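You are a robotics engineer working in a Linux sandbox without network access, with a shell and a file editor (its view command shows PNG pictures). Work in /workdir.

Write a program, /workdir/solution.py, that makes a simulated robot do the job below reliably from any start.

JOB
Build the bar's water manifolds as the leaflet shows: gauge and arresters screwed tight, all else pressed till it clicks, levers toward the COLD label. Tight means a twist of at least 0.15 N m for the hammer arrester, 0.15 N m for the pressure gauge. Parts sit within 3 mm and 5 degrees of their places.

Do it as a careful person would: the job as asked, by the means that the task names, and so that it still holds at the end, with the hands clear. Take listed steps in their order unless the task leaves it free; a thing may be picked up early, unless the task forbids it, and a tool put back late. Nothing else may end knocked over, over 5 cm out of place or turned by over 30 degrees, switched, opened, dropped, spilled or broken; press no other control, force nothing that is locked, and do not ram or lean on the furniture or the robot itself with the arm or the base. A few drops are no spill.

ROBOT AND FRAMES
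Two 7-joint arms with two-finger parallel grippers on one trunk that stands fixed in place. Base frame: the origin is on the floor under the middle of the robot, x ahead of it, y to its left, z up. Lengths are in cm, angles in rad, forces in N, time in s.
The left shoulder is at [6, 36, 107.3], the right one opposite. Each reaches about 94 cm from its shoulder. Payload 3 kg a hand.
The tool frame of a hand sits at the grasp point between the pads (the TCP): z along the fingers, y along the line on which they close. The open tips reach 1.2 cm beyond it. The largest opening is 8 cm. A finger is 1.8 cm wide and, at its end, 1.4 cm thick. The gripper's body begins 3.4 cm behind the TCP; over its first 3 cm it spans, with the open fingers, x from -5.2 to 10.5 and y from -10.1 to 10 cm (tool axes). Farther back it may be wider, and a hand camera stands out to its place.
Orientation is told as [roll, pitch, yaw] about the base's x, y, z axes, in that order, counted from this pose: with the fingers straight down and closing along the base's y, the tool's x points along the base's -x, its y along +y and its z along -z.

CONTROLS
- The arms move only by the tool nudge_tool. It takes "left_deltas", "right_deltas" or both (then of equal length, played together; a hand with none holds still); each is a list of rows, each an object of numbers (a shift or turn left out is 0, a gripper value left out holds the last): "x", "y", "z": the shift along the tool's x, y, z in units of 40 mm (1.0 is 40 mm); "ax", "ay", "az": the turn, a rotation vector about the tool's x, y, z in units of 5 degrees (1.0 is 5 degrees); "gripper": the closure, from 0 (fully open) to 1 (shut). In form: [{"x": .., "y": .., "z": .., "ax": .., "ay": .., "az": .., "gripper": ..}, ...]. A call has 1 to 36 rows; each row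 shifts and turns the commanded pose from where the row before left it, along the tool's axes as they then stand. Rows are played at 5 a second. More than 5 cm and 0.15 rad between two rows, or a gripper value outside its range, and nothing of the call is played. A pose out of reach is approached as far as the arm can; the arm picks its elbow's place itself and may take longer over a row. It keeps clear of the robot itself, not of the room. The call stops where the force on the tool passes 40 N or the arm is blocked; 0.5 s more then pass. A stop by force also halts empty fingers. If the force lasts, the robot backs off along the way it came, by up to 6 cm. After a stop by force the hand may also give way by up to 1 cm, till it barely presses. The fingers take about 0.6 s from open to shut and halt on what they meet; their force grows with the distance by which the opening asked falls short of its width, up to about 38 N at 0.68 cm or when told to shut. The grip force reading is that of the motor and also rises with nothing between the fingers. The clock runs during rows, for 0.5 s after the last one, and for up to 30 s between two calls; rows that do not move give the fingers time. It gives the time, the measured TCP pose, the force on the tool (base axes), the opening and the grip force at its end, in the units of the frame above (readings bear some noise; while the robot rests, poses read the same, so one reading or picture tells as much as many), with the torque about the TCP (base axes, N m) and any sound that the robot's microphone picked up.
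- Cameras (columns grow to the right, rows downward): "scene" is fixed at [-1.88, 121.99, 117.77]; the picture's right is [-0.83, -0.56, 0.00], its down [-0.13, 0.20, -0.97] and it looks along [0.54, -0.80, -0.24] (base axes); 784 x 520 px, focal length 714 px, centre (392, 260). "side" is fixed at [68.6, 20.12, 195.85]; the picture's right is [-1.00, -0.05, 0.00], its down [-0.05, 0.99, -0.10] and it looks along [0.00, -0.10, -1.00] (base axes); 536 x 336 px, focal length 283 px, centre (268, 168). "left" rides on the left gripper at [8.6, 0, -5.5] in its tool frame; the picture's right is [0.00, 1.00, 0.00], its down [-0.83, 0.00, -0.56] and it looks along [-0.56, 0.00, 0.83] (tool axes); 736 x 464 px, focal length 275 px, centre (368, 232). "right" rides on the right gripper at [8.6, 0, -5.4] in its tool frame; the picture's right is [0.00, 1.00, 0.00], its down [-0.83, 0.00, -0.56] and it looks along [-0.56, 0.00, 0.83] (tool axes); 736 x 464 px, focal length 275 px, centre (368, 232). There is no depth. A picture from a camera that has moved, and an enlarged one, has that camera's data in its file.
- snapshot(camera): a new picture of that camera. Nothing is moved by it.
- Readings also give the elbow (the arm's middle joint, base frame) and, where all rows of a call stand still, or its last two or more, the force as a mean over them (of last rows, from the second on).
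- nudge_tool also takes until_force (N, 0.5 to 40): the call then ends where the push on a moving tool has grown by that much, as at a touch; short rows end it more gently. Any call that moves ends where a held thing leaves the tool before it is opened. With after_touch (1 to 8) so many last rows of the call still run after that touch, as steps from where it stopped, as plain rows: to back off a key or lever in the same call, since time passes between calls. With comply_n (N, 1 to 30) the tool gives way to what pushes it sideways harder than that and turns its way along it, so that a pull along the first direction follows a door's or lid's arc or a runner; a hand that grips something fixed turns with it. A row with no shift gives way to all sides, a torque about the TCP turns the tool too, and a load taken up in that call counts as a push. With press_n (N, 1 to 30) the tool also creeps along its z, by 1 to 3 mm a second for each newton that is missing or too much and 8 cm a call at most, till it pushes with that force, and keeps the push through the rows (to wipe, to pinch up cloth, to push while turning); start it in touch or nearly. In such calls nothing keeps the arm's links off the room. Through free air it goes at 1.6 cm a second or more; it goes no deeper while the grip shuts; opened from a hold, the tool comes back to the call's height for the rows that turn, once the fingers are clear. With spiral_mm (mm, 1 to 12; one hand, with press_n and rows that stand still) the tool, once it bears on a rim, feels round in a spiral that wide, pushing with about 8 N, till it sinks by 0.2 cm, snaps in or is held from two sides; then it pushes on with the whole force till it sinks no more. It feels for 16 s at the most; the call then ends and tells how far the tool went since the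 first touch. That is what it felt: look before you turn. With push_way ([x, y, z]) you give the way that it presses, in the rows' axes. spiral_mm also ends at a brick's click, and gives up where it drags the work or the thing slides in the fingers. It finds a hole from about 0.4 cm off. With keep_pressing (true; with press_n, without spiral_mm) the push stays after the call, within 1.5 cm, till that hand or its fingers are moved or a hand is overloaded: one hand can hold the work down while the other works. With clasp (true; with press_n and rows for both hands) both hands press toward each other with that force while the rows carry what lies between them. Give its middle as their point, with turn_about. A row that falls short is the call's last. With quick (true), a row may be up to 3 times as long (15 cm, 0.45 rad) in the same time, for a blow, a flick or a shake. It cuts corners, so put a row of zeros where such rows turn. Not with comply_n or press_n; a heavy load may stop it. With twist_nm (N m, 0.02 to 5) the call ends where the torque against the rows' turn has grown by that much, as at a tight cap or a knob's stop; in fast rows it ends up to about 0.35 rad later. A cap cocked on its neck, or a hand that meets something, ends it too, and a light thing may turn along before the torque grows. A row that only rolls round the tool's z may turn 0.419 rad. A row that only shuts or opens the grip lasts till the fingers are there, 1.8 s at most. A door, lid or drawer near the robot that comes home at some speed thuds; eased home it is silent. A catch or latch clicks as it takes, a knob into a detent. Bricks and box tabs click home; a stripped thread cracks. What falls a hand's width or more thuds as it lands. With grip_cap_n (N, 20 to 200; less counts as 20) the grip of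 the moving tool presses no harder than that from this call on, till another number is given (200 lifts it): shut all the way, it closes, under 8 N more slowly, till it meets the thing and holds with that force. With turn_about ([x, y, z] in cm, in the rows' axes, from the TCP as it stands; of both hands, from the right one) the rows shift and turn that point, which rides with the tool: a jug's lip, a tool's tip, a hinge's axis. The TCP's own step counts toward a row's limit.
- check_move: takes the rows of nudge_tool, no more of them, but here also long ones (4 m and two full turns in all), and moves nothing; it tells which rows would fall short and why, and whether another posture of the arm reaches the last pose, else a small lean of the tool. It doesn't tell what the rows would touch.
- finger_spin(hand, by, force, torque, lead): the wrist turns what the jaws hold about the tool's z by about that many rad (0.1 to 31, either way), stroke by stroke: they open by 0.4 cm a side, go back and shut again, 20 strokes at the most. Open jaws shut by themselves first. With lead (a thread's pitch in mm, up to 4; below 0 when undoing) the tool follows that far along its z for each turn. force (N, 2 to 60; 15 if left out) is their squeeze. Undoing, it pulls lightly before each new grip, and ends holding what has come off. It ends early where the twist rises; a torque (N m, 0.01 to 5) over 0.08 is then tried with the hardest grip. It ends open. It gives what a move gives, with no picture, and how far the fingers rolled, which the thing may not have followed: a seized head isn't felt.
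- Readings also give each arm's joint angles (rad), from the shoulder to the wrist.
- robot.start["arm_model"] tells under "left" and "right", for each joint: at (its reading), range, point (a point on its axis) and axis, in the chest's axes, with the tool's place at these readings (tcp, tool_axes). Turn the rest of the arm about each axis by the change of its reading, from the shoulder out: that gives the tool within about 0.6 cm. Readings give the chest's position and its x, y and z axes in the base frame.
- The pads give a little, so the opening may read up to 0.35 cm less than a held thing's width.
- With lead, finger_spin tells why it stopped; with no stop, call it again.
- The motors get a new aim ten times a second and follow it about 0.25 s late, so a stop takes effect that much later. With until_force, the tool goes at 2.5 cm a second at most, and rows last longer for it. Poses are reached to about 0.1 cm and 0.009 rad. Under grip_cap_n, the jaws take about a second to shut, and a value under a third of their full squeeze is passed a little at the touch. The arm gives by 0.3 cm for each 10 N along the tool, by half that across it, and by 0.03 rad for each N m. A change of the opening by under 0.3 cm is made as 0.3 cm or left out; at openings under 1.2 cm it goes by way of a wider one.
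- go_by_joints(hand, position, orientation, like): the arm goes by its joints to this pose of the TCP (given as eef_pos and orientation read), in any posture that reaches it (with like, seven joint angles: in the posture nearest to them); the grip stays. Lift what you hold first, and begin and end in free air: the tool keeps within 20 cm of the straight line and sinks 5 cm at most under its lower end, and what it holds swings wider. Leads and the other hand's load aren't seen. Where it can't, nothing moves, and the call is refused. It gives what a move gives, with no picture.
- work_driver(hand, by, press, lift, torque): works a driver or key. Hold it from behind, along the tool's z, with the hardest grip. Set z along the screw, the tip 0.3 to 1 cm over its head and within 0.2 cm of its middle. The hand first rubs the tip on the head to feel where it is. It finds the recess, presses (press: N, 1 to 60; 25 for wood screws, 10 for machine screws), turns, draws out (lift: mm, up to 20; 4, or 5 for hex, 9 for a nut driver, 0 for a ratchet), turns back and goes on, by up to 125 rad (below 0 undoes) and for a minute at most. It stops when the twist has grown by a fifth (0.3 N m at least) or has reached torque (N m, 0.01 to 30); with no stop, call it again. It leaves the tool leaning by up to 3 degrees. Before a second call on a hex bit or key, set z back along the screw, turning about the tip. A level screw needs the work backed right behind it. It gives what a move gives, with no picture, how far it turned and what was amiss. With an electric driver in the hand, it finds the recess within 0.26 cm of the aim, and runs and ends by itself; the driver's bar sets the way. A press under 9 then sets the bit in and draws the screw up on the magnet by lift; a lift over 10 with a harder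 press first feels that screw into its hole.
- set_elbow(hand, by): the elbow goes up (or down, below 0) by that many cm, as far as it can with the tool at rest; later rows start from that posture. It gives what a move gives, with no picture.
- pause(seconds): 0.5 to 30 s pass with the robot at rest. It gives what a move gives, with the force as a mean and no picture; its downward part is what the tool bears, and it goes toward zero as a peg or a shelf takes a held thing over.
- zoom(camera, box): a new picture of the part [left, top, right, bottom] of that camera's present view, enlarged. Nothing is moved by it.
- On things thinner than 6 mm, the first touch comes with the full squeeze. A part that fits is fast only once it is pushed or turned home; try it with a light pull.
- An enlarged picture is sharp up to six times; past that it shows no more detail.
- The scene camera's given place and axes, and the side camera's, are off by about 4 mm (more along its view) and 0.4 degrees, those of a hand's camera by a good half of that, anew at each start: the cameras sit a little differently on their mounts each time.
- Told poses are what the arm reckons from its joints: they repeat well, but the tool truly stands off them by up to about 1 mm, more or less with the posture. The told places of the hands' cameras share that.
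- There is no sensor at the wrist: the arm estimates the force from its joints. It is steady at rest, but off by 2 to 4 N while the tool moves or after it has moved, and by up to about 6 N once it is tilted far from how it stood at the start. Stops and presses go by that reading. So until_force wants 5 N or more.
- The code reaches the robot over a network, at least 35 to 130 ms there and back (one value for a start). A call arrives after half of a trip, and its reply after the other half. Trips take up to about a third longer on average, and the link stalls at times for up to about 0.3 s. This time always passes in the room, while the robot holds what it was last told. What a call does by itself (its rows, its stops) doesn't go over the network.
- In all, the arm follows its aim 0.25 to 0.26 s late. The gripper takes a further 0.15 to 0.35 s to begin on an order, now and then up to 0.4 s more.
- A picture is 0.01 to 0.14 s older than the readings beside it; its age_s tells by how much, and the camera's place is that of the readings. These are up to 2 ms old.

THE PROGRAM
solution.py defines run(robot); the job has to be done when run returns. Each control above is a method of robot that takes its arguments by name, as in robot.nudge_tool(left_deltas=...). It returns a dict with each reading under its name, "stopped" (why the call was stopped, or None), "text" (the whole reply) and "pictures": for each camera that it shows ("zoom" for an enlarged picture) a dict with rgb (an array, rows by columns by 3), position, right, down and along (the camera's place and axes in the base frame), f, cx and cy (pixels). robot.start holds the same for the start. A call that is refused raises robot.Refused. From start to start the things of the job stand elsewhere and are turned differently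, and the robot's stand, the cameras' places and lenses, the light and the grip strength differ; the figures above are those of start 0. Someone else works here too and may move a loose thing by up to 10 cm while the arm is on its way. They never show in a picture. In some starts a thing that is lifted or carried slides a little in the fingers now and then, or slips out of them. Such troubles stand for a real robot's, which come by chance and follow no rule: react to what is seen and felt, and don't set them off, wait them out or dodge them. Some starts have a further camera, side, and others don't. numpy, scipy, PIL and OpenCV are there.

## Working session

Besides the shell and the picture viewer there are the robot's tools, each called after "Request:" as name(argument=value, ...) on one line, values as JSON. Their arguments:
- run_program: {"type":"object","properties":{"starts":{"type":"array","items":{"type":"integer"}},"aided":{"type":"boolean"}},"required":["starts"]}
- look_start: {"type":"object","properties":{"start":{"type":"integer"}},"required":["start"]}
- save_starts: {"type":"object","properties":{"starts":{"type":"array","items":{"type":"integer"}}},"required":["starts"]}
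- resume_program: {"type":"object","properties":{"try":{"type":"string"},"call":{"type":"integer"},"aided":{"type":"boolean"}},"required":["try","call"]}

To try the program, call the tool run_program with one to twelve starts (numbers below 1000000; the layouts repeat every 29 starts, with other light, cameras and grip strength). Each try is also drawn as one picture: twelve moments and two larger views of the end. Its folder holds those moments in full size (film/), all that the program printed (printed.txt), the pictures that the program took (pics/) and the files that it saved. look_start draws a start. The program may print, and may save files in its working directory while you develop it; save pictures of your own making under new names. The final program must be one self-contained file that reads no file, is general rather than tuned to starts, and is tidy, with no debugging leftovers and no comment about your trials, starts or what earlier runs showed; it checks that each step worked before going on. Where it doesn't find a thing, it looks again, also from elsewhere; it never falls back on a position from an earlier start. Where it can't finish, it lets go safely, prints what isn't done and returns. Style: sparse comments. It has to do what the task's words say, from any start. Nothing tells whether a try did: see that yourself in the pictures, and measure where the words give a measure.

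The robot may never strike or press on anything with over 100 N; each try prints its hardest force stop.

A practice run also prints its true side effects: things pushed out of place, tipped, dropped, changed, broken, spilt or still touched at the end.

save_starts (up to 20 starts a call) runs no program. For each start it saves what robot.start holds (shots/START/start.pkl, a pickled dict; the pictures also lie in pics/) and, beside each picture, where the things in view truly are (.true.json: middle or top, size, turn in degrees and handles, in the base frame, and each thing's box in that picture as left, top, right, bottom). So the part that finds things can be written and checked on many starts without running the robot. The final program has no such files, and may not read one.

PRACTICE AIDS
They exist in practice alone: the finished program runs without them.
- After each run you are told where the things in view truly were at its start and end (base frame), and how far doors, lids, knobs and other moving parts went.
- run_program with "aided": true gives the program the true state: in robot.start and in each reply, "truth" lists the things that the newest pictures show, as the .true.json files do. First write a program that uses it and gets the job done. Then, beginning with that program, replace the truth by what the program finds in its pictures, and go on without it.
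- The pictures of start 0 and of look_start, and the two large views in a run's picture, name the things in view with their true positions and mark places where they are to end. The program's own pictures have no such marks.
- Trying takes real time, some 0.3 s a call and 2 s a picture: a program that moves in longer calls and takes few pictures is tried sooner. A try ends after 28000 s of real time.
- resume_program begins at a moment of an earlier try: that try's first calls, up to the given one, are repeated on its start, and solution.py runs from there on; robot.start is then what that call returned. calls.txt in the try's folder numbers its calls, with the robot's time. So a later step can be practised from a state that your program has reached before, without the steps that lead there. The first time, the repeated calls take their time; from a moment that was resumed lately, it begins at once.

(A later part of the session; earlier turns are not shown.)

View /tmp/a.png

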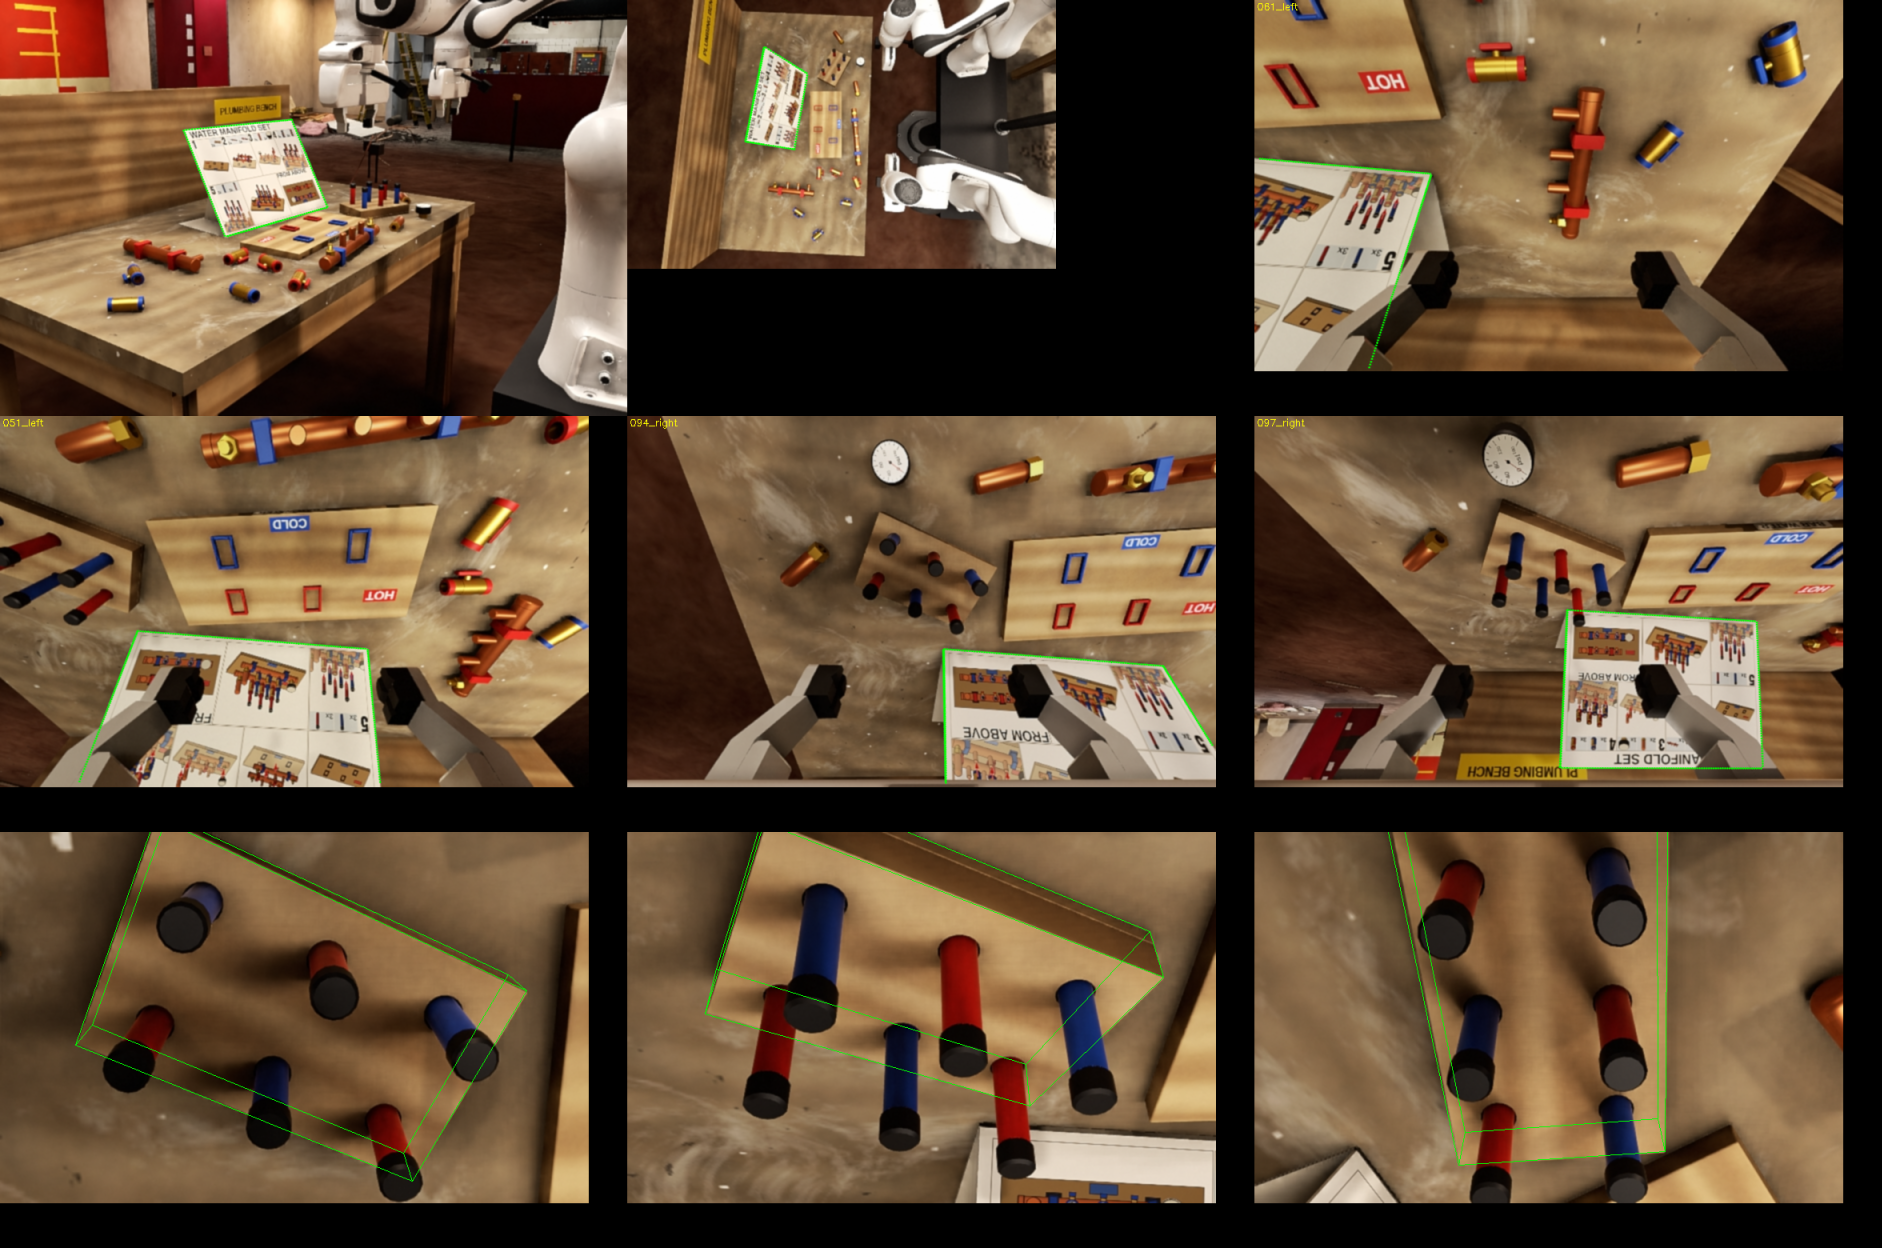

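```bash
cd /workdir; ls; ls src dev runs; cat src/a_geo.py; cat src/c_fit.py
```

```text
dev
pics
runs
shots
solution.py
src
start0
dev:
__pycache__
base0.py
ex.py
mont.py
pic.py
shape.py

runs:
003_start0
004_start0
005_start0
006_start0
007_start12
008_start12

src:
a_geo.py
c_fit.py
import cv2
import numpy as np
from scipy import ndimage
from scipy.spatial.transform import Rotation

X, Y, Z = np.eye(3)
DOWN = np.diag([-1.0, 1.0, -1.0])
DEG = np.pi / 180


def unit(v):
    return v / np.linalg.norm(v, axis=-1, keepdims=True)


def rot(v):
    return cv2.Rodrigues(np.asarray(v, float))[0]


def rotvec(R):
    return Rotation.from_matrix(R).as_rotvec()


def pose(p=(0, 0, 0), R=None):
    T = np.eye(4)
    T[:3, 3] = p
    if R is not None:
        T[:3, :3] = R
    return T


def turn(v):
    return pose(R=rot(v))


def flat(x, y, z, yaw):
    return pose((x, y, z), rot(Z * yaw))


def inv(T):
    return pose(-T[:3, :3].T @ T[:3, 3], T[:3, :3].T)


def apply(T, P):
    return np.asarray(P, float) @ T[:3, :3].T + T[:3, 3]


def shifted(T, v):
    return pose(T[:3, 3] + v, T[:3, :3])


def nudged(T, x):
    """T shifted by x[:3] and turned about its own origin by x[3:], both in the parent's axes."""
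    return pose(T[:3, 3] + x[:3], rot(x[3:6]) @ T[:3, :3])


def gap(A, B):
    return np.linalg.norm(A[:3, 3] - B[:3, 3]), np.linalg.norm(rotvec(A[:3, :3].T @ B[:3, :3]))


def between(A, B, s):
    return nudged(A, s * np.r_[B[:3, 3] - A[:3, 3], rotvec(B[:3, :3] @ A[:3, :3].T)])


def wrap(a):
    return (a + np.pi) % (2 * np.pi) - np.pi


def heading(v):
    return np.arctan2(v[1], v[0])


class Solid:
    """A convex solid lofted through rings of points."""

    def __init__(self, rings, paint, at=np.eye(4)):
        rings = apply(at, np.array(rings, float))
        m, k = rings.shape[:2]
        self.paint, self.v = paint, rings.reshape(-1, 3)
        self.centre = self.v.mean(0)
        self.radius = np.linalg.norm(self.v - self.centre, axis=1).max()
        i, j = np.divmod(np.arange((m - 1) * k), k)
        nxt = i * k + (j + 1) % k
        corners = np.vstack([np.c_[i * k + j, nxt, nxt + k], [0, k // 3, 2 * k // 3],
                             np.array([0, k // 3, 2 * k // 3]) + (m - 1) * k])
        a, b, c = self.v[corners.T]
        n = unit(np.cross(b - a, c - a))
        self.n = n * np.sign(((a - self.centre) * n).sum(1))[:, None]
        self.d = (self.n * a).sum(1)
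        along = np.c_[i * k + j, i * k + j + k, i * k + j, i * k + (j - 1) % k]
        i, j = np.divmod(np.arange(m * k), k)
        sides = (m - 1) * k
        around = np.c_[i * k + j, i * k + (j + 1) % k, np.where(i == 0, sides, (i - 1) * k + j),
                       np.where(i == m - 1, sides + 1, i * k + j)]
        self.edges = np.vstack([along, around])
        self.sharp = np.r_[np.full(len(along), k <= 8), np.ones(len(around), bool)]

    def hit(self, origin, rays):
        out = np.full(len(rays), np.inf)
        to = self.centre - origin
        near = np.flatnonzero(to @ to - (rays @ to) ** 2 < self.radius ** 2)
        if len(near):
            slope = rays[near] @ self.n.T
            t = (self.d - self.n @ origin) / np.where(slope == 0, 1e-12, slope)
            enter = np.where(slope < 0, t, -np.inf).max(1)
            leave = np.where(slope >= 0, t, np.inf).min(1)
            out[near] = np.where((enter < leave) & (enter > 0), enter, np.inf)
        return out


def lathe(profile, paint, at=np.eye(4), sides=32):
    a = np.arange(sides) * 2 * np.pi / sides
    return Solid([np.c_[r * np.cos(a), r * np.sin(a), np.full(sides, z)] for r, z in profile], paint, at)


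def block(profile, paint, at=np.eye(4)):
    return Solid([[(x, y, z), (-x, y, z), (-x, -y, z), (x, -y, z)] for x, y, z in profile], paint, at)


def box(lo, hi, paint):
    (x, y, z), mid = (np.array(hi) - lo) / 2, (np.array(hi) + lo) / 2
    return block([(x, y, -z), (x, y, z)], paint, pose(mid))
WOOD, COPPER, BRASS, RED, BLUE, BLACK, WHITE, HIDDEN = range(8)
# log(R/G), log(G/B) and log brightness of each paint
TINT = np.array([[0.22, 0.32, 0], [0.7, 0.7, 0], [0.27, 1.05, 0], [1.35, 0.15, 0], [-0.55, -0.8, 0],
                 [0.1, 0.1, -1.5], [0.04, 0.08, 0.7], [0, 0, 0]])


class View:
    """A picture with its camera's pose (x right, y down, z along)."""

    def __init__(self, picture, T):
        self.T, self.f = T, picture["f"]
        self.c = np.array([picture["cx"], picture["cy"]]) - 0.5
        self.rgb = cv2.GaussianBlur(np.asarray(picture["rgb"], np.float32), (0, 0), 0.7)
        self.size = np.array(self.rgb.shape[1::-1])
        log = np.log(self.rgb + 10)
        self.tint = np.dstack([log[..., 0] - log[..., 1], log[..., 1] - log[..., 2], np.log(self.rgb.max(2) + 10)])
        self.hiders = []

    def project(self, P, T=None):
        T = self.T if T is None else T
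        Q = (P - T[:3, 3]) @ T[:3, :3]
        depth = np.maximum(Q[..., 2], 1e-3)
        return self.c + self.f * Q[..., :2] / depth[..., None], depth

    def rays(self, uv):
        return unit(np.c_[(uv - self.c) / self.f, np.ones(len(uv))]) @ self.T[:3, :3].T

    def inside(self, uv, margin=0):
        return ((uv >= margin) & (uv < self.size - 1 - margin)).all(-1)


def sample(image, uv):
    uv = np.asarray(uv, np.float32)
    return cv2.remap(image, uv[..., 0], uv[..., 1], cv2.INTER_LINEAR, borderMode=cv2.BORDER_REPLICATE)


def cast(scene, origin, rays):
    """Distance and paint of the first solid on each ray; scene is a list of (solids, pose)."""
    depth, paint = np.full(len(rays), np.inf), np.full(len(rays), WOOD)
    for solids, T in scene:
        o, local = (origin - T[:3, 3]) @ T[:3, :3], rays @ T[:3, :3]
        for solid in solids:
            t = solid.hit(o, local)
            closer = t < depth
            depth[closer], paint[closer] = t[closer], solid.paint
    return depth, paint


def outline(solids, T, view, others=(), spacing=5.0):
    """Points on the visible borders between paints: (point, normal in the picture, paint behind, paint ahead)."""
    eye = apply(inv(T), view.T[:3, 3])
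    ends, tags = [], []
    for si, s in enumerate(solids):
        if s.paint != HIDDEN:
            front = s.n @ eye > s.d
            a, b = front[s.edges[:, 2]], front[s.edges[:, 3]]
            ee = s.edges[(a != b) | (s.sharp & a & b), :2]
            ends.append(s.v[ee])
            tags.append(np.c_[np.full(len(ee), si), ee])
    ends, tags = np.vstack(ends), np.vstack(tags)
    uv, depth = view.project(apply(T, ends))
    length = np.linalg.norm(uv[:, 1] - uv[:, 0], axis=1) * (depth.min(1) > 1)
    total = np.r_[0, np.cumsum(np.minimum(length, 2500))]
    at = np.arange(spacing / 2, total[-1], spacing)
    i = np.searchsorted(total, at, "right") - 1
    s = ((at - total[i]) / (total[i + 1] - total[i]))[:, None]
    P = ends[i, 0] * (1 - s) + ends[i, 1] * s
    normal = unit(uv[i, 1] - uv[i, 0])[:, ::-1] * [1, -1]
    px, depth = view.project(apply(T, P))
    keep = view.inside(px, 4)
    outline.tags = np.c_[tags[i], s][keep]
    P, normal, px, depth = P[keep], normal[keep], px[keep], depth[keep]
    step = normal * np.maximum(0.6, 0.03 * view.f / depth)[:, None]
    scene = [(solids, T), *others, *view.hiders]
    reach, paint = cast(scene, view.T[:3, 3], view.rays(np.vstack([px - step, px + step, px])))
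    reach, paint = reach.reshape(3, -1), paint.reshape(3, -1)
    own = np.linalg.norm(apply(T, P) - view.T[:3, 3], axis=1)
    keep = (paint[0] != paint[1]) & (paint[:2].max(0) != HIDDEN) & (reach[2] > own - 0.02) & (reach.min(0) > own - 0.4)
    outline.tags = outline.tags[keep]
    return P[keep], normal[keep], paint[0, keep], paint[1, keep]


def match(solids, T, view, reach, others=()):
    """Seeks each outline point's border in the picture, up to reach cm away."""
    P, normal, behind, ahead = outline(solids, T, view, others)
    if not len(P):
        return P, normal, np.zeros((0, 2)), np.zeros(0)
    px, depth = view.project(apply(T, P))
    span = int(np.clip(reach * view.f / np.median(depth), 2, 80))
    k = int(np.clip(0.06 * view.f / np.median(depth), 2, 4))
    t = np.arange(-span - k - 1, span + k + 2)
    line = px[:, None] + t[:, None] * normal[:, None]
    change = TINT[behind] - TINT[ahead]
    change[:, :2] *= np.where(change[:, 2:] == 0, 1, 1.5)
    profile = np.einsum("ntc,nc->nt", sample(view.tint, line), change) / (change ** 2).sum(1)[:, None]
    kernel = np.r_[np.ones(k), 0, -np.ones(k)] / k
    drop = ndimage.correlate1d(profile, kernel, axis=1, mode="nearest")
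    score = np.where(np.abs(t) <= span, np.minimum(drop, 0.6 + 0.2 * drop) * (1 - 0.35 * (t / span) ** 2), -9)
    best, n = score.argmax(1), np.arange(len(P))
    strength = np.clip((drop[n, best] - 0.1) / 0.3, 0, 1)
    strength *= drop[n, best] >= np.maximum(drop[n, best - 1], drop[n, best + 1]) - 0.02
    rgb = sample(view.rgb, line)
    contrast = unit(rgb[n, best - 2] - rgb[n, best + 2] + 1e-3)
    around = best[:, None] + np.arange(-2, 3)
    slope = np.einsum("ntc,nc->nt", rgb[n[:, None], around - 1] - rgb[n[:, None], around + 1], contrast)
    slope = np.maximum(slope - 0.4 * slope.max(1, keepdims=True), 0) + 1e-6
    offset = (slope * t[around]).sum(1) / slope.sum(1)
    return P, normal, px + offset[:, None] * normal, strength


def misfit(found, T, view, camera=None):
    """How far (cm) each matched border lies off the model's."""
    P, normal, target, _ = found
    px, depth = view.project(apply(T, P), camera)
    return ((px - target) * normal).sum(1) * depth / view.f


def solve(residual, weight, x, sigma, scale, rounds=4):
    """Robust least squares with a Gaussian prior (sigma) about zero."""
    for _ in range(rounds):
        r = residual(x)
        J = np.array([(residual(x + d) - r) / 1e-4 for d in np.eye(len(x)) * 1e-4]).T
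        w = weight / (1 + (r / scale) ** 2) ** 2
        x = x - np.linalg.solve(J.T @ (w[:, None] * J) + np.diag(sigma ** -2.0), J.T @ (w * r) + x / sigma ** 2)
    return x


def weights(found):
    return np.concatenate([f[3] * min(1, 60 / (len(f[3]) + 1)) / 0.03 ** 2 for f in found])


def fit(solids, T0, views, sigma, reach=0.8, others=(), move=nudged):
    """Fits a pose to the pictures. Gives the pose, the share of the outline found there, and its point count."""
    x, sigma = np.zeros(len(sigma)), np.array(sigma, float)
    for r in [r for r in (2.0, 1.2, 0.8, 0.5) if r <= reach] + [0.3, 0.15, 0.15]:
        found = [match(solids, move(T0, x), v, r, others) for v in views]
        w = weights(found)
        if len(w) < 8:
            return T0, 0.0, 0

        def residual(x):
            T = move(T0, x)
            return np.concatenate([misfit(f, T, v) for f, v in zip(found, views)])

        x = solve(residual, w, x, sigma, r * 0.6)
    strength = np.concatenate([f[3] for f in found])
    return move(T0, x), float(np.mean(np.minimum(1, 2 * strength) * (np.abs(residual(x)) < 0.1))), len(w)
```

```bash
cd /workdir; cat dev/shape.py; cat dev/ex.py; cat dev/pic.py; cat dev/mont.py; cat solution.py
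```

```text
exec(open('/workdir/src/a_geo.py').read()); exec(open('/workdir/src/c_fit.py').read())
import sys; sys.path.insert(0,'/workdir/dev')
from pic import load
def camT(p): 
    R=np.c_[p['right'],p['down'],p['along']]; u,_,vt=np.linalg.svd(R); return pose(p['position'],u@vt)
def V(run,n):
    p=load(f'/workdir/runs/{run}/pics/{n}.png'); v=View(p,camT(p)); v.told=v.T.copy(); v.name=n; return v
AX=turn(Y*np.pi/2)
def valve(p,c=BLUE):
    h=p['h'];cl=p['cl']
    return [lathe([(p['rm'],-p['hm']),(p['rm'],p['hm'])],BRASS),lathe([(p['re'],-h+cl),(p['re'],h-cl)],BRASS),
      lathe([(p['rc'],h-cl),(p['rc'],h)],c),lathe([(p['rc'],-h),(p['rc'],-h+cl)],c),
      lathe([(p['rs'],1.0),(p['rs'],p['l0'])],BRASS,turn(-X*np.pi/2),16),
      block([(p['lw']-.1,p['ll']-.1,p['l0']),(p['lw'],p['ll'],p['l0']+.15),(p['lw'],p['ll'],p['l1']-.15),(p['lw']-.1,p['ll']-.1,p['l1'])],c,turn(-X*np.pi/2)),
      lathe([(p['rb'],-h-.005),(p['rb'],h+.005)],HIDDEN)]
VALVE=dict(h=3.05,cl=.8,rm=1.25,hm=1.0,re=1.2,rc=1.25,rs=.45,l0=1.8,l1=2.55,lw=.5,ll=1.6,rb=.85)
def manifold(p,c=BLUE):
    zc=p['zc'];S=[lathe([(p['r'],p['x0']+.5),(p['r'],p['x1']-.5)],COPPER,pose((0,0,zc))@AX)]
    S+=[lathe([(p['rc']-.25,p['x0']),(p['rc'],p['x0']+.25),(p['rc'],p['x0']+1.2)],COPPER,pose((0,0,zc))@AX),lathe([(p['rc'],p['x1']-1.2),(p['rc'],p['x1']-.25),(p['rc']-.25,p['x1'])],COPPER,pose((0,0,zc))@AX)]
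    for k in('c0','c1'): S.append(block([(p['ct'],p['cw'],0),(p['ct'],p['cw'],p['ch']-.2),(p['ct']-.2,p['cw']-.2,p['ch'])],c,pose((p[k],0,0))))
    for k in('o0','o1','o2'): S.append(lathe([(p['ro'],zc),(p['ro'],p['ho']-.15),(p['ro']-.12,p['ho'])],COPPER,pose((p[k],0,0))))
    for k in('n0','n1'):
        if k in p:
            S.append(lathe([(p['rh'],p['hb']),(p['rh'],p['hh']-.15),(p['rh']-.15,p['hh'])],BRASS,pose((p[k],0,0))@turn(Z*np.pi/2),6))
            S.append(lathe([(p['rn'],p['hh']),(p['rn'],p['hn']-.4),(p['rn']-.12,p['hn'])],BRASS,pose((p[k],0,0))))
    return S
COLD=dict(zc=2.2,r=1.4,x0=-15,x1=15,rc=1.5,c0=-8.5,c1=8,ct=.9,cw=1.8,ch=4.1,o0=-5.5,o1=0,o2=5.5,ro=.8,ho=6.6,n0=-12,n1=12,rh=1.2,hb=3.0,hh=4.5,rn=.6,hn=6.0)
def arrester(p):
    return [lathe([(p['rh'],0),(p['rh'],p['hh'])],BRASS,sides=6),lathe([(p['rn'],p['hh']),(p['r'],p['h1']),(p['r'],p['h']-.6),(p['r']-.15,p['h']-.2),(p['r']-.5,p['h'])],COPPER),lathe([(.7,-.005),(.7,1)],HIDDEN)]
ARR=dict(rh=1.385,hh=1.6,rn=.9,r=1.3,h1=2.4,h=8.2)
def gauge(p):
    return [lathe([(p['rh'],0),(p['rh'],p['h0'])],HIDDEN,sides=6),lathe([(p['r']-.2,p['h0']),(p['r'],p['h0']+.2),(p['r'],p['h']-.2),(p['r']-.15,p['h'])],BLACK),lathe([(p['rd'],p['h']-.1),(p['rd'],p['h']+.02)],WHITE)]
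GAU=dict(rh=1.385,h0=1.8,r=2.2,h=4.2,rd=2.0)
def stub(p,c):
    return [lathe([(p['r'],0),(p['r'],p['h0'])],c),lathe([(p['rc'],p['h0']),(p['rc'],p['h']-.2),(p['rc']-.2,p['h'])],BLACK)]
STUB=dict(r=.8,h0=7.2,rc=.9,h=8.4)
def board(p):
    S=[box((-18,-8.5,0),(18,8.5,p['h']),WOOD)]
    for c,x,y in((BLUE,p['b0'],p['by']),(BLUE,p['b1'],p['by']),(RED,p['r0'],p['ry']),(RED,p['r1'],p['ry'])):
        a,b,w=p['a'],p['b'],p['w']
        for sx in(-1,1):
            S.append(block([(w/2,b,p['h']),(w/2,b,p['t']-.12),(w/2-.12,b-.12,p['t'])],c,pose((x+sx*(a-w/2),y,0))))
            S.append(block([(a,w/2,p['h']),(a,w/2,p['t']-.12),(a-.12,w/2-.12,p['t'])],c,pose((x,y+sx*(b-w/2),0))))
    for c,k in((BLUE,'c'),(RED,'h')):
        S.append(block([(p[k+'w'],p[k+'d'],p['h']),(p[k+'w'],p[k+'d'],p['h']+.03)],c,pose((p[k+'x'],p[k+'y'],0))))
    return S
BOARD=dict(h=2.0,t=2.5,b0=-8.5,b1=8,by=-4,r0=-2.75,r1=8,ry=4,a=1.35,b=2.25,w=.4,cx=0,cy=-7.3,cw=2.3,cd=.8,hx=-13,hy=4,hw=2.3,hd=1)
def draw(v,scene,found=None):
    im=np.clip(v.rgb,0,255).astype(np.uint8).copy()
    for s,T in scene:
        P,n,a,b=outline(s,T,v,[o for o in scene if o[0] is not s],spacing=3)
        for u in v.project(apply(T,P))[0]: cv2.circle(im,(int(u[0]*16),int(u[1]*16)),10,(0,255,0),-1,cv2.LINE_AA,4)
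    cv2.putText(im,getattr(v,'name',''),(3,12),0,.4,(255,255,0))
    return im
def show(ims,out='/tmp/a.png',cols=3,sc=1):
    h=max(i.shape[0] for i in ims); w=max(i.shape[1] for i in ims)
    ims=[np.pad(i,((0,h-i.shape[0]),(0,w-i.shape[1]),(0,0))) for i in ims]
    ims+=[ims[0]*0]*(-len(ims)%cols)
    im=np.vstack([np.hstack(ims[i:i+cols]) for i in range(0,len(ims),cols)])
    cv2.imwrite(out,cv2.resize(im,None,fx=sc,fy=sc,interpolation=cv2.INTER_AREA)[...,::-1])
def joint(objs,reaches=(1.2,.8,.5,.3,.2,.15,.1,.1),cam=None,camsig=(.3,.3,.3,.005,.005,.005),vs=(.03,.0008),shapesig=.5):
    """objs: list of dict(build,p,free,T,sig,views)"""
    views=list({id(v):v for o in objs for v in o['views']}.values())
    sig=list(camsig)+[vs[0]]*0; 
    for v in views: v.i=len(sig); sig+=[vs[0]]*3+[vs[1]]*3
    shared={}
    for o in objs:
        o['i']=len(sig); sig+=list(o['sig'])
        if id(o['p']) not in shared: shared[id(o['p'])]=len(sig); sig+=[shapesig]*len(o['free'])
        o['j']=shared[id(o['p'])]
    sig=np.array(sig,float); x=np.zeros(len(sig)); cam=np.eye(4) if cam is None else cam
    def cT(v,x): return nudged(v.told@cam@pose(x[:3],rot(x[3:6])),x[v.i:v.i+6])
    def par(o,x): q=dict(o['p']); q.update({k:q[k]+x[o['j']+n] for n,k in enumerate(o['free'])}); return q
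    def oT(o,x): return nudged(o['T'],x[o['i']:o['i']+6])
    cache={}
    def sol(o,x):
        q=par(o,x); key=(id(o),tuple(q.values()))
        if key not in cache: cache[key]=o['build'](q)
        return cache[key]
    for n,r in enumerate(reaches):
        F=[]
        for o in objs:
            for v in o['views']:
                v.T=cT(v,x); f=match(sol(o,x),oT(o,x),v,r,[(sol(q,x),oT(q,x)) for q in objs if q is not o]); F.append((o,v,f,outline.tags.copy()))
        def res(x):
            out=[]
            for o,v,f,tg in F:
                S=sol(o,x); off=np.r_[0,np.cumsum([len(s.v) for s in S])]; VV=np.vstack([s.v for s in S]); b=off[tg[:,0].astype(int)]
                P=VV[b+tg[:,1].astype(int)]*(1-tg[:,3:])+VV[b+tg[:,2].astype(int)]*tg[:,3:]
                out.append(misfit((P,)+f[1:],oT(o,x),v,cT(v,x)))
            return np.concatenate(out)
        w=np.concatenate([f[2][3] for f in F])/.03**2
        x=solve(res,w,x,sig,r*.5,2); cache.clear()
    R=res(x); print('rms',np.sqrt(np.mean(np.minimum(R[w>0]**2,.01))),'inl',np.mean((np.abs(R)<.05)&(w>0)),'cam',x[:3].round(3),np.degrees(x[3:6]).round(3))
    for v in views: v.T=cT(v,x)
    print('view dev',np.std([x[v.i:v.i+6] for v in views],0).round(4))
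    sc=[]
    for o in objs:
        q=par(o,x); T=oT(o,x); print({k:round(float(q[k]),3) for k in o['free']}); print('  T',T[:3,3].round(3),np.degrees(Rotation.from_matrix(T[:3,:3]).as_euler('xyz')).round(2)); sc.append((o['build'](q),T)); o['Tfit']=T; o['pfit']=q
    return views,sc,cam@pose(x[:3],rot(x[3:6]))
exec(open('/workdir/src/a_geo.py').read())
import time
def ori2R(o): return Rotation.from_euler('xyz',o).as_matrix()@DOWN
def R2ori(R): return Rotation.from_matrix(R@DOWN).as_euler('xyz')
def tool(p,yaw=0,pitch=0,roll=0): return pose(p,rot(Z*yaw*DEG)@rot(Y*pitch*DEG)@rot(X*roll*DEG)@DOWN)
class Ex:
    def __init__(s,robot): s.r=robot; s.last=robot.start; s.truth=robot.start.get('truth')
    def T(s,h): return pose(s.last[h+'_eef_pos'],ori2R(s.last[h+'_orientation']))
    def call(s,name,**k):
        t=time.time(); r=getattr(s.r,name)(**k); s.dt=time.time()-t
        if 'left_eef_pos' in r: s.last=r
        if 'truth' in r: s.truth=r['truth']
        return r
    def say(s,h,tag=''):
        r=s.last
        extra=[l for l in r['text'].split('\n') if not any(l.startswith(k) for k in('left_','right_','chest','clock','left joints','right joints','truth'))]
        print(tag,h[0],r[h+'_eef_pos'],r[h+'_orientation'],'F',r[h+'_force'],'M',r[h+'_torque'],'w',r[h+'_width'],r[h+'_gripper_force'],'t',r['clock'],'dt%.1f'%s.dt,extra,r['stopped'] or '')
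    def rows(s,A,B,step=3.5,ang=.12):
        d,a=gap(A,B); n=int(max(1,np.ceil(d/step),np.ceil(a/ang))); out=[]
        for i in range(n):
            D=inv(between(A,B,i/n))@between(A,B,(i+1)/n)
            out.append(dict(zip(('x','y','z','ax','ay','az'),map(float,np.r_[D[:3,3]/4,rotvec(D[:3,:3])/(5*DEG)]))))
        return out
    def go(s,h,T,step=3.5,ang=.12,w=None,tag='go',still=0,**k):
        rows=s.rows(s.T(h),T,step,ang)+[{'x':0}]*still
        if w is not None: rows[0]['gripper']=1-w/8
        for i in range(0,len(rows),36):
            r=s.call('nudge_tool',**{h+'_deltas':rows[i:i+36]},**k)
            if r['stopped']: break
        e=s.T(h); s.say(h,tag+' err%s'%np.r_[e[:3,3]-T[:3,3],rotvec(e[:3,:3]@T[:3,:3].T)/DEG].round(2)); return r
    def up(s,h,d,**k): return s.go(h,shifted(s.T(h),Z*d),**k)
    def grip(s,h,w,**k):
        s.call('nudge_tool',**{h+'_deltas':[{'gripper':1-w/8}]},**k); s.say(h,'grip')
    def still(s,h,n,tag='still',**k):
        r=s.call('nudge_tool',**{h+'_deltas':[{'x':0}]*n},**k); s.say(h,tag); return r
    def find(s,name): return [t for t in s.truth if t['name']==name]
    def shot(s,h,box=None):
        return s.call('zoom',camera=h,box=box) if box else s.call('snapshot',camera=h)
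    def scene(s,P,half=10,cam='scene'):
        c=s.r.start['pictures'][cam] if not hasattr(s,'sc') else s.sc
        d=np.array(P)-c['position']; z=d@c['along']; u=c['cx']+c['f']*(d@c['right'])/z; v=c['cy']+c['f']*(d@c['down'])/z; hh=half*c['f']/z; H,W=c['rgb'].shape[:2]
        return s.call('zoom',camera=cam,box=[int(max(0,u-1.5*hh)),int(max(0,v-hh)),int(min(W,u+1.5*hh)),int(min(H,v+hh))])
import sys,json,cv2,glob
sys.path.insert(0,'/workdir/dev')
import numpy as np
from PIL import Image
def load(f):
    j=json.load(open(f[:-4]+'.json')); p={k:np.array(v) if isinstance(v,list) else v for k,v in j.items()}
    p['rgb']=np.array(Image.open(f).convert('RGB')); return p
if __name__=='__main__':
    for f in ['003','035','042','070','098']:
        p=load(f'/workdir/runs/005_start0/pics/{f}_zoom.png'); print({k:v for k,v in p.items() if k!='rgb'})
    ims=[]
    for f in ['runs/005_start0/pics/039_zoom.png','runs/005_start0/pics/098_zoom.png','shots/2/pics/000_left.png','shots/17/pics/000_left.png']:
        p=load(f); L=np.log(cv2.GaussianBlur(p['rgb'].astype(np.float32),(0,0),0.8)+10)
        c1=L[...,0]-L[...,1]; c2=L[...,1]-L[...,2]
        ims.append(np.hstack([p['rgb']]+[cv2.applyColorMap(np.clip((c+1)*85,0,255).astype(np.uint8),cv2.COLORMAP_TURBO)[...,::-1] for c in (c1,c2)]))
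    Image.fromarray(np.vstack(ims)).resize((1766,1484)).save('/tmp/a.png')
import sys,glob
from PIL import Image,ImageDraw
def mont(fs,out='/tmp/a.png',cols=3,sc=1.0):
    ims=[Image.open(f).convert('RGB') for f in fs]
    w=int(max(i.width for i in ims)*sc); h=int(max(i.height for i in ims)*sc)
    W=Image.new('RGB',(w*cols,h*((len(ims)+cols-1)//cols)))
    for k,(i,f) in enumerate(zip(ims,fs)):
        i=i.resize((int(i.width*sc),int(i.height*sc)),Image.LANCZOS); ImageDraw.Draw(i).text((3,3),f.split('/')[-1],fill=(255,255,0))
        W.paste(i,((k%cols)*w,(k//cols)*h))
    W.save(out)
if __name__=='__main__':
    mont(sys.argv[4:],sys.argv[1],int(sys.argv[2]),float(sys.argv[3]))
exec(open('/workdir/dev/ex.py').read())
import pickle
def run(robot):
    e=Ex(robot); e.sc=pickle.load(open('/workdir/shots/12/start.pkl','rb'))['pictures']['scene']; h='right'
    e.go('left',tool([45,45,105]))
    u=np.array([np.cos(64*DEG),np.sin(64*DEG),0]); P=np.array([61.3,-34.3,75.3])+u*2.4
    G=tool(P,64,42); e.go(h,tool(P+Z*20,64,0),w=4.5); e.go(h,shifted(G,Z*15)); e.go(h,shifted(G,Z*4)); e.shot(h); e.go(h,G,step=1); e.scene(P,8)
    e.grip(h,0); e.up(h,4,step=1);e.up(h,12); e.shot(h)
    Q=np.array([52,-20,74+6.5]); D=tool(Q,30,-48)
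    e.go(h,shifted(D,Z*10)); e.shot(h); e.go(h,shifted(D,Z*1)); e.shot(h); e.go(h,shifted(D,-Z*.5),step=.15,until_force=5); e.scene(Q,8); e.shot(h)
    e.grip(h,4.5); e.shot(h); e.go(h,e.T(h)@pose([0,0,-5]),step=1); e.up(h,10); e.shot(h)
    a=e.find('hammer arrester'); print(a); a=min(a,key=lambda t:np.linalg.norm(np.array(t['centre'])-Q))
    G=tool(a['centre'][:2]+[74+6.6],0)
    e.go(h,shifted(G,Z*12)); e.go(h,shifted(G,Z*4)); e.go(h,G,step=1); e.grip(h,0); e.up(h,12); e.shot(h)
    m=e.find('cold manifold')[0]; print(m)
    N=np.array([59.25,-2.33-12.2,75.8])
    e.go(h,tool(N+Z*(5.9+6.6+3))); e.go(h,tool(N+Z*(5.9+6.6+.5)),step=1); e.shot(h); e.scene(N+Z*8,6)
    e.go(h,tool(N+Z*(4.5+6.6)),step=.15,until_force=5); e.shot(h); e.scene(N+Z*8,6)
    e.still(h,5,'spiral',press_n=8,spiral_mm=3); e.shot(h); e.scene(N+Z*8,6)
    for i in range(4):
        e.call('finger_spin',hand=h,by=12,force=25,torque=0.25,lead=1.75); e.say(h,'spin'); e.shot(h); e.scene(N+Z*8,6); print(e.find('hammer arrester'))
    e.up(h,12)
```

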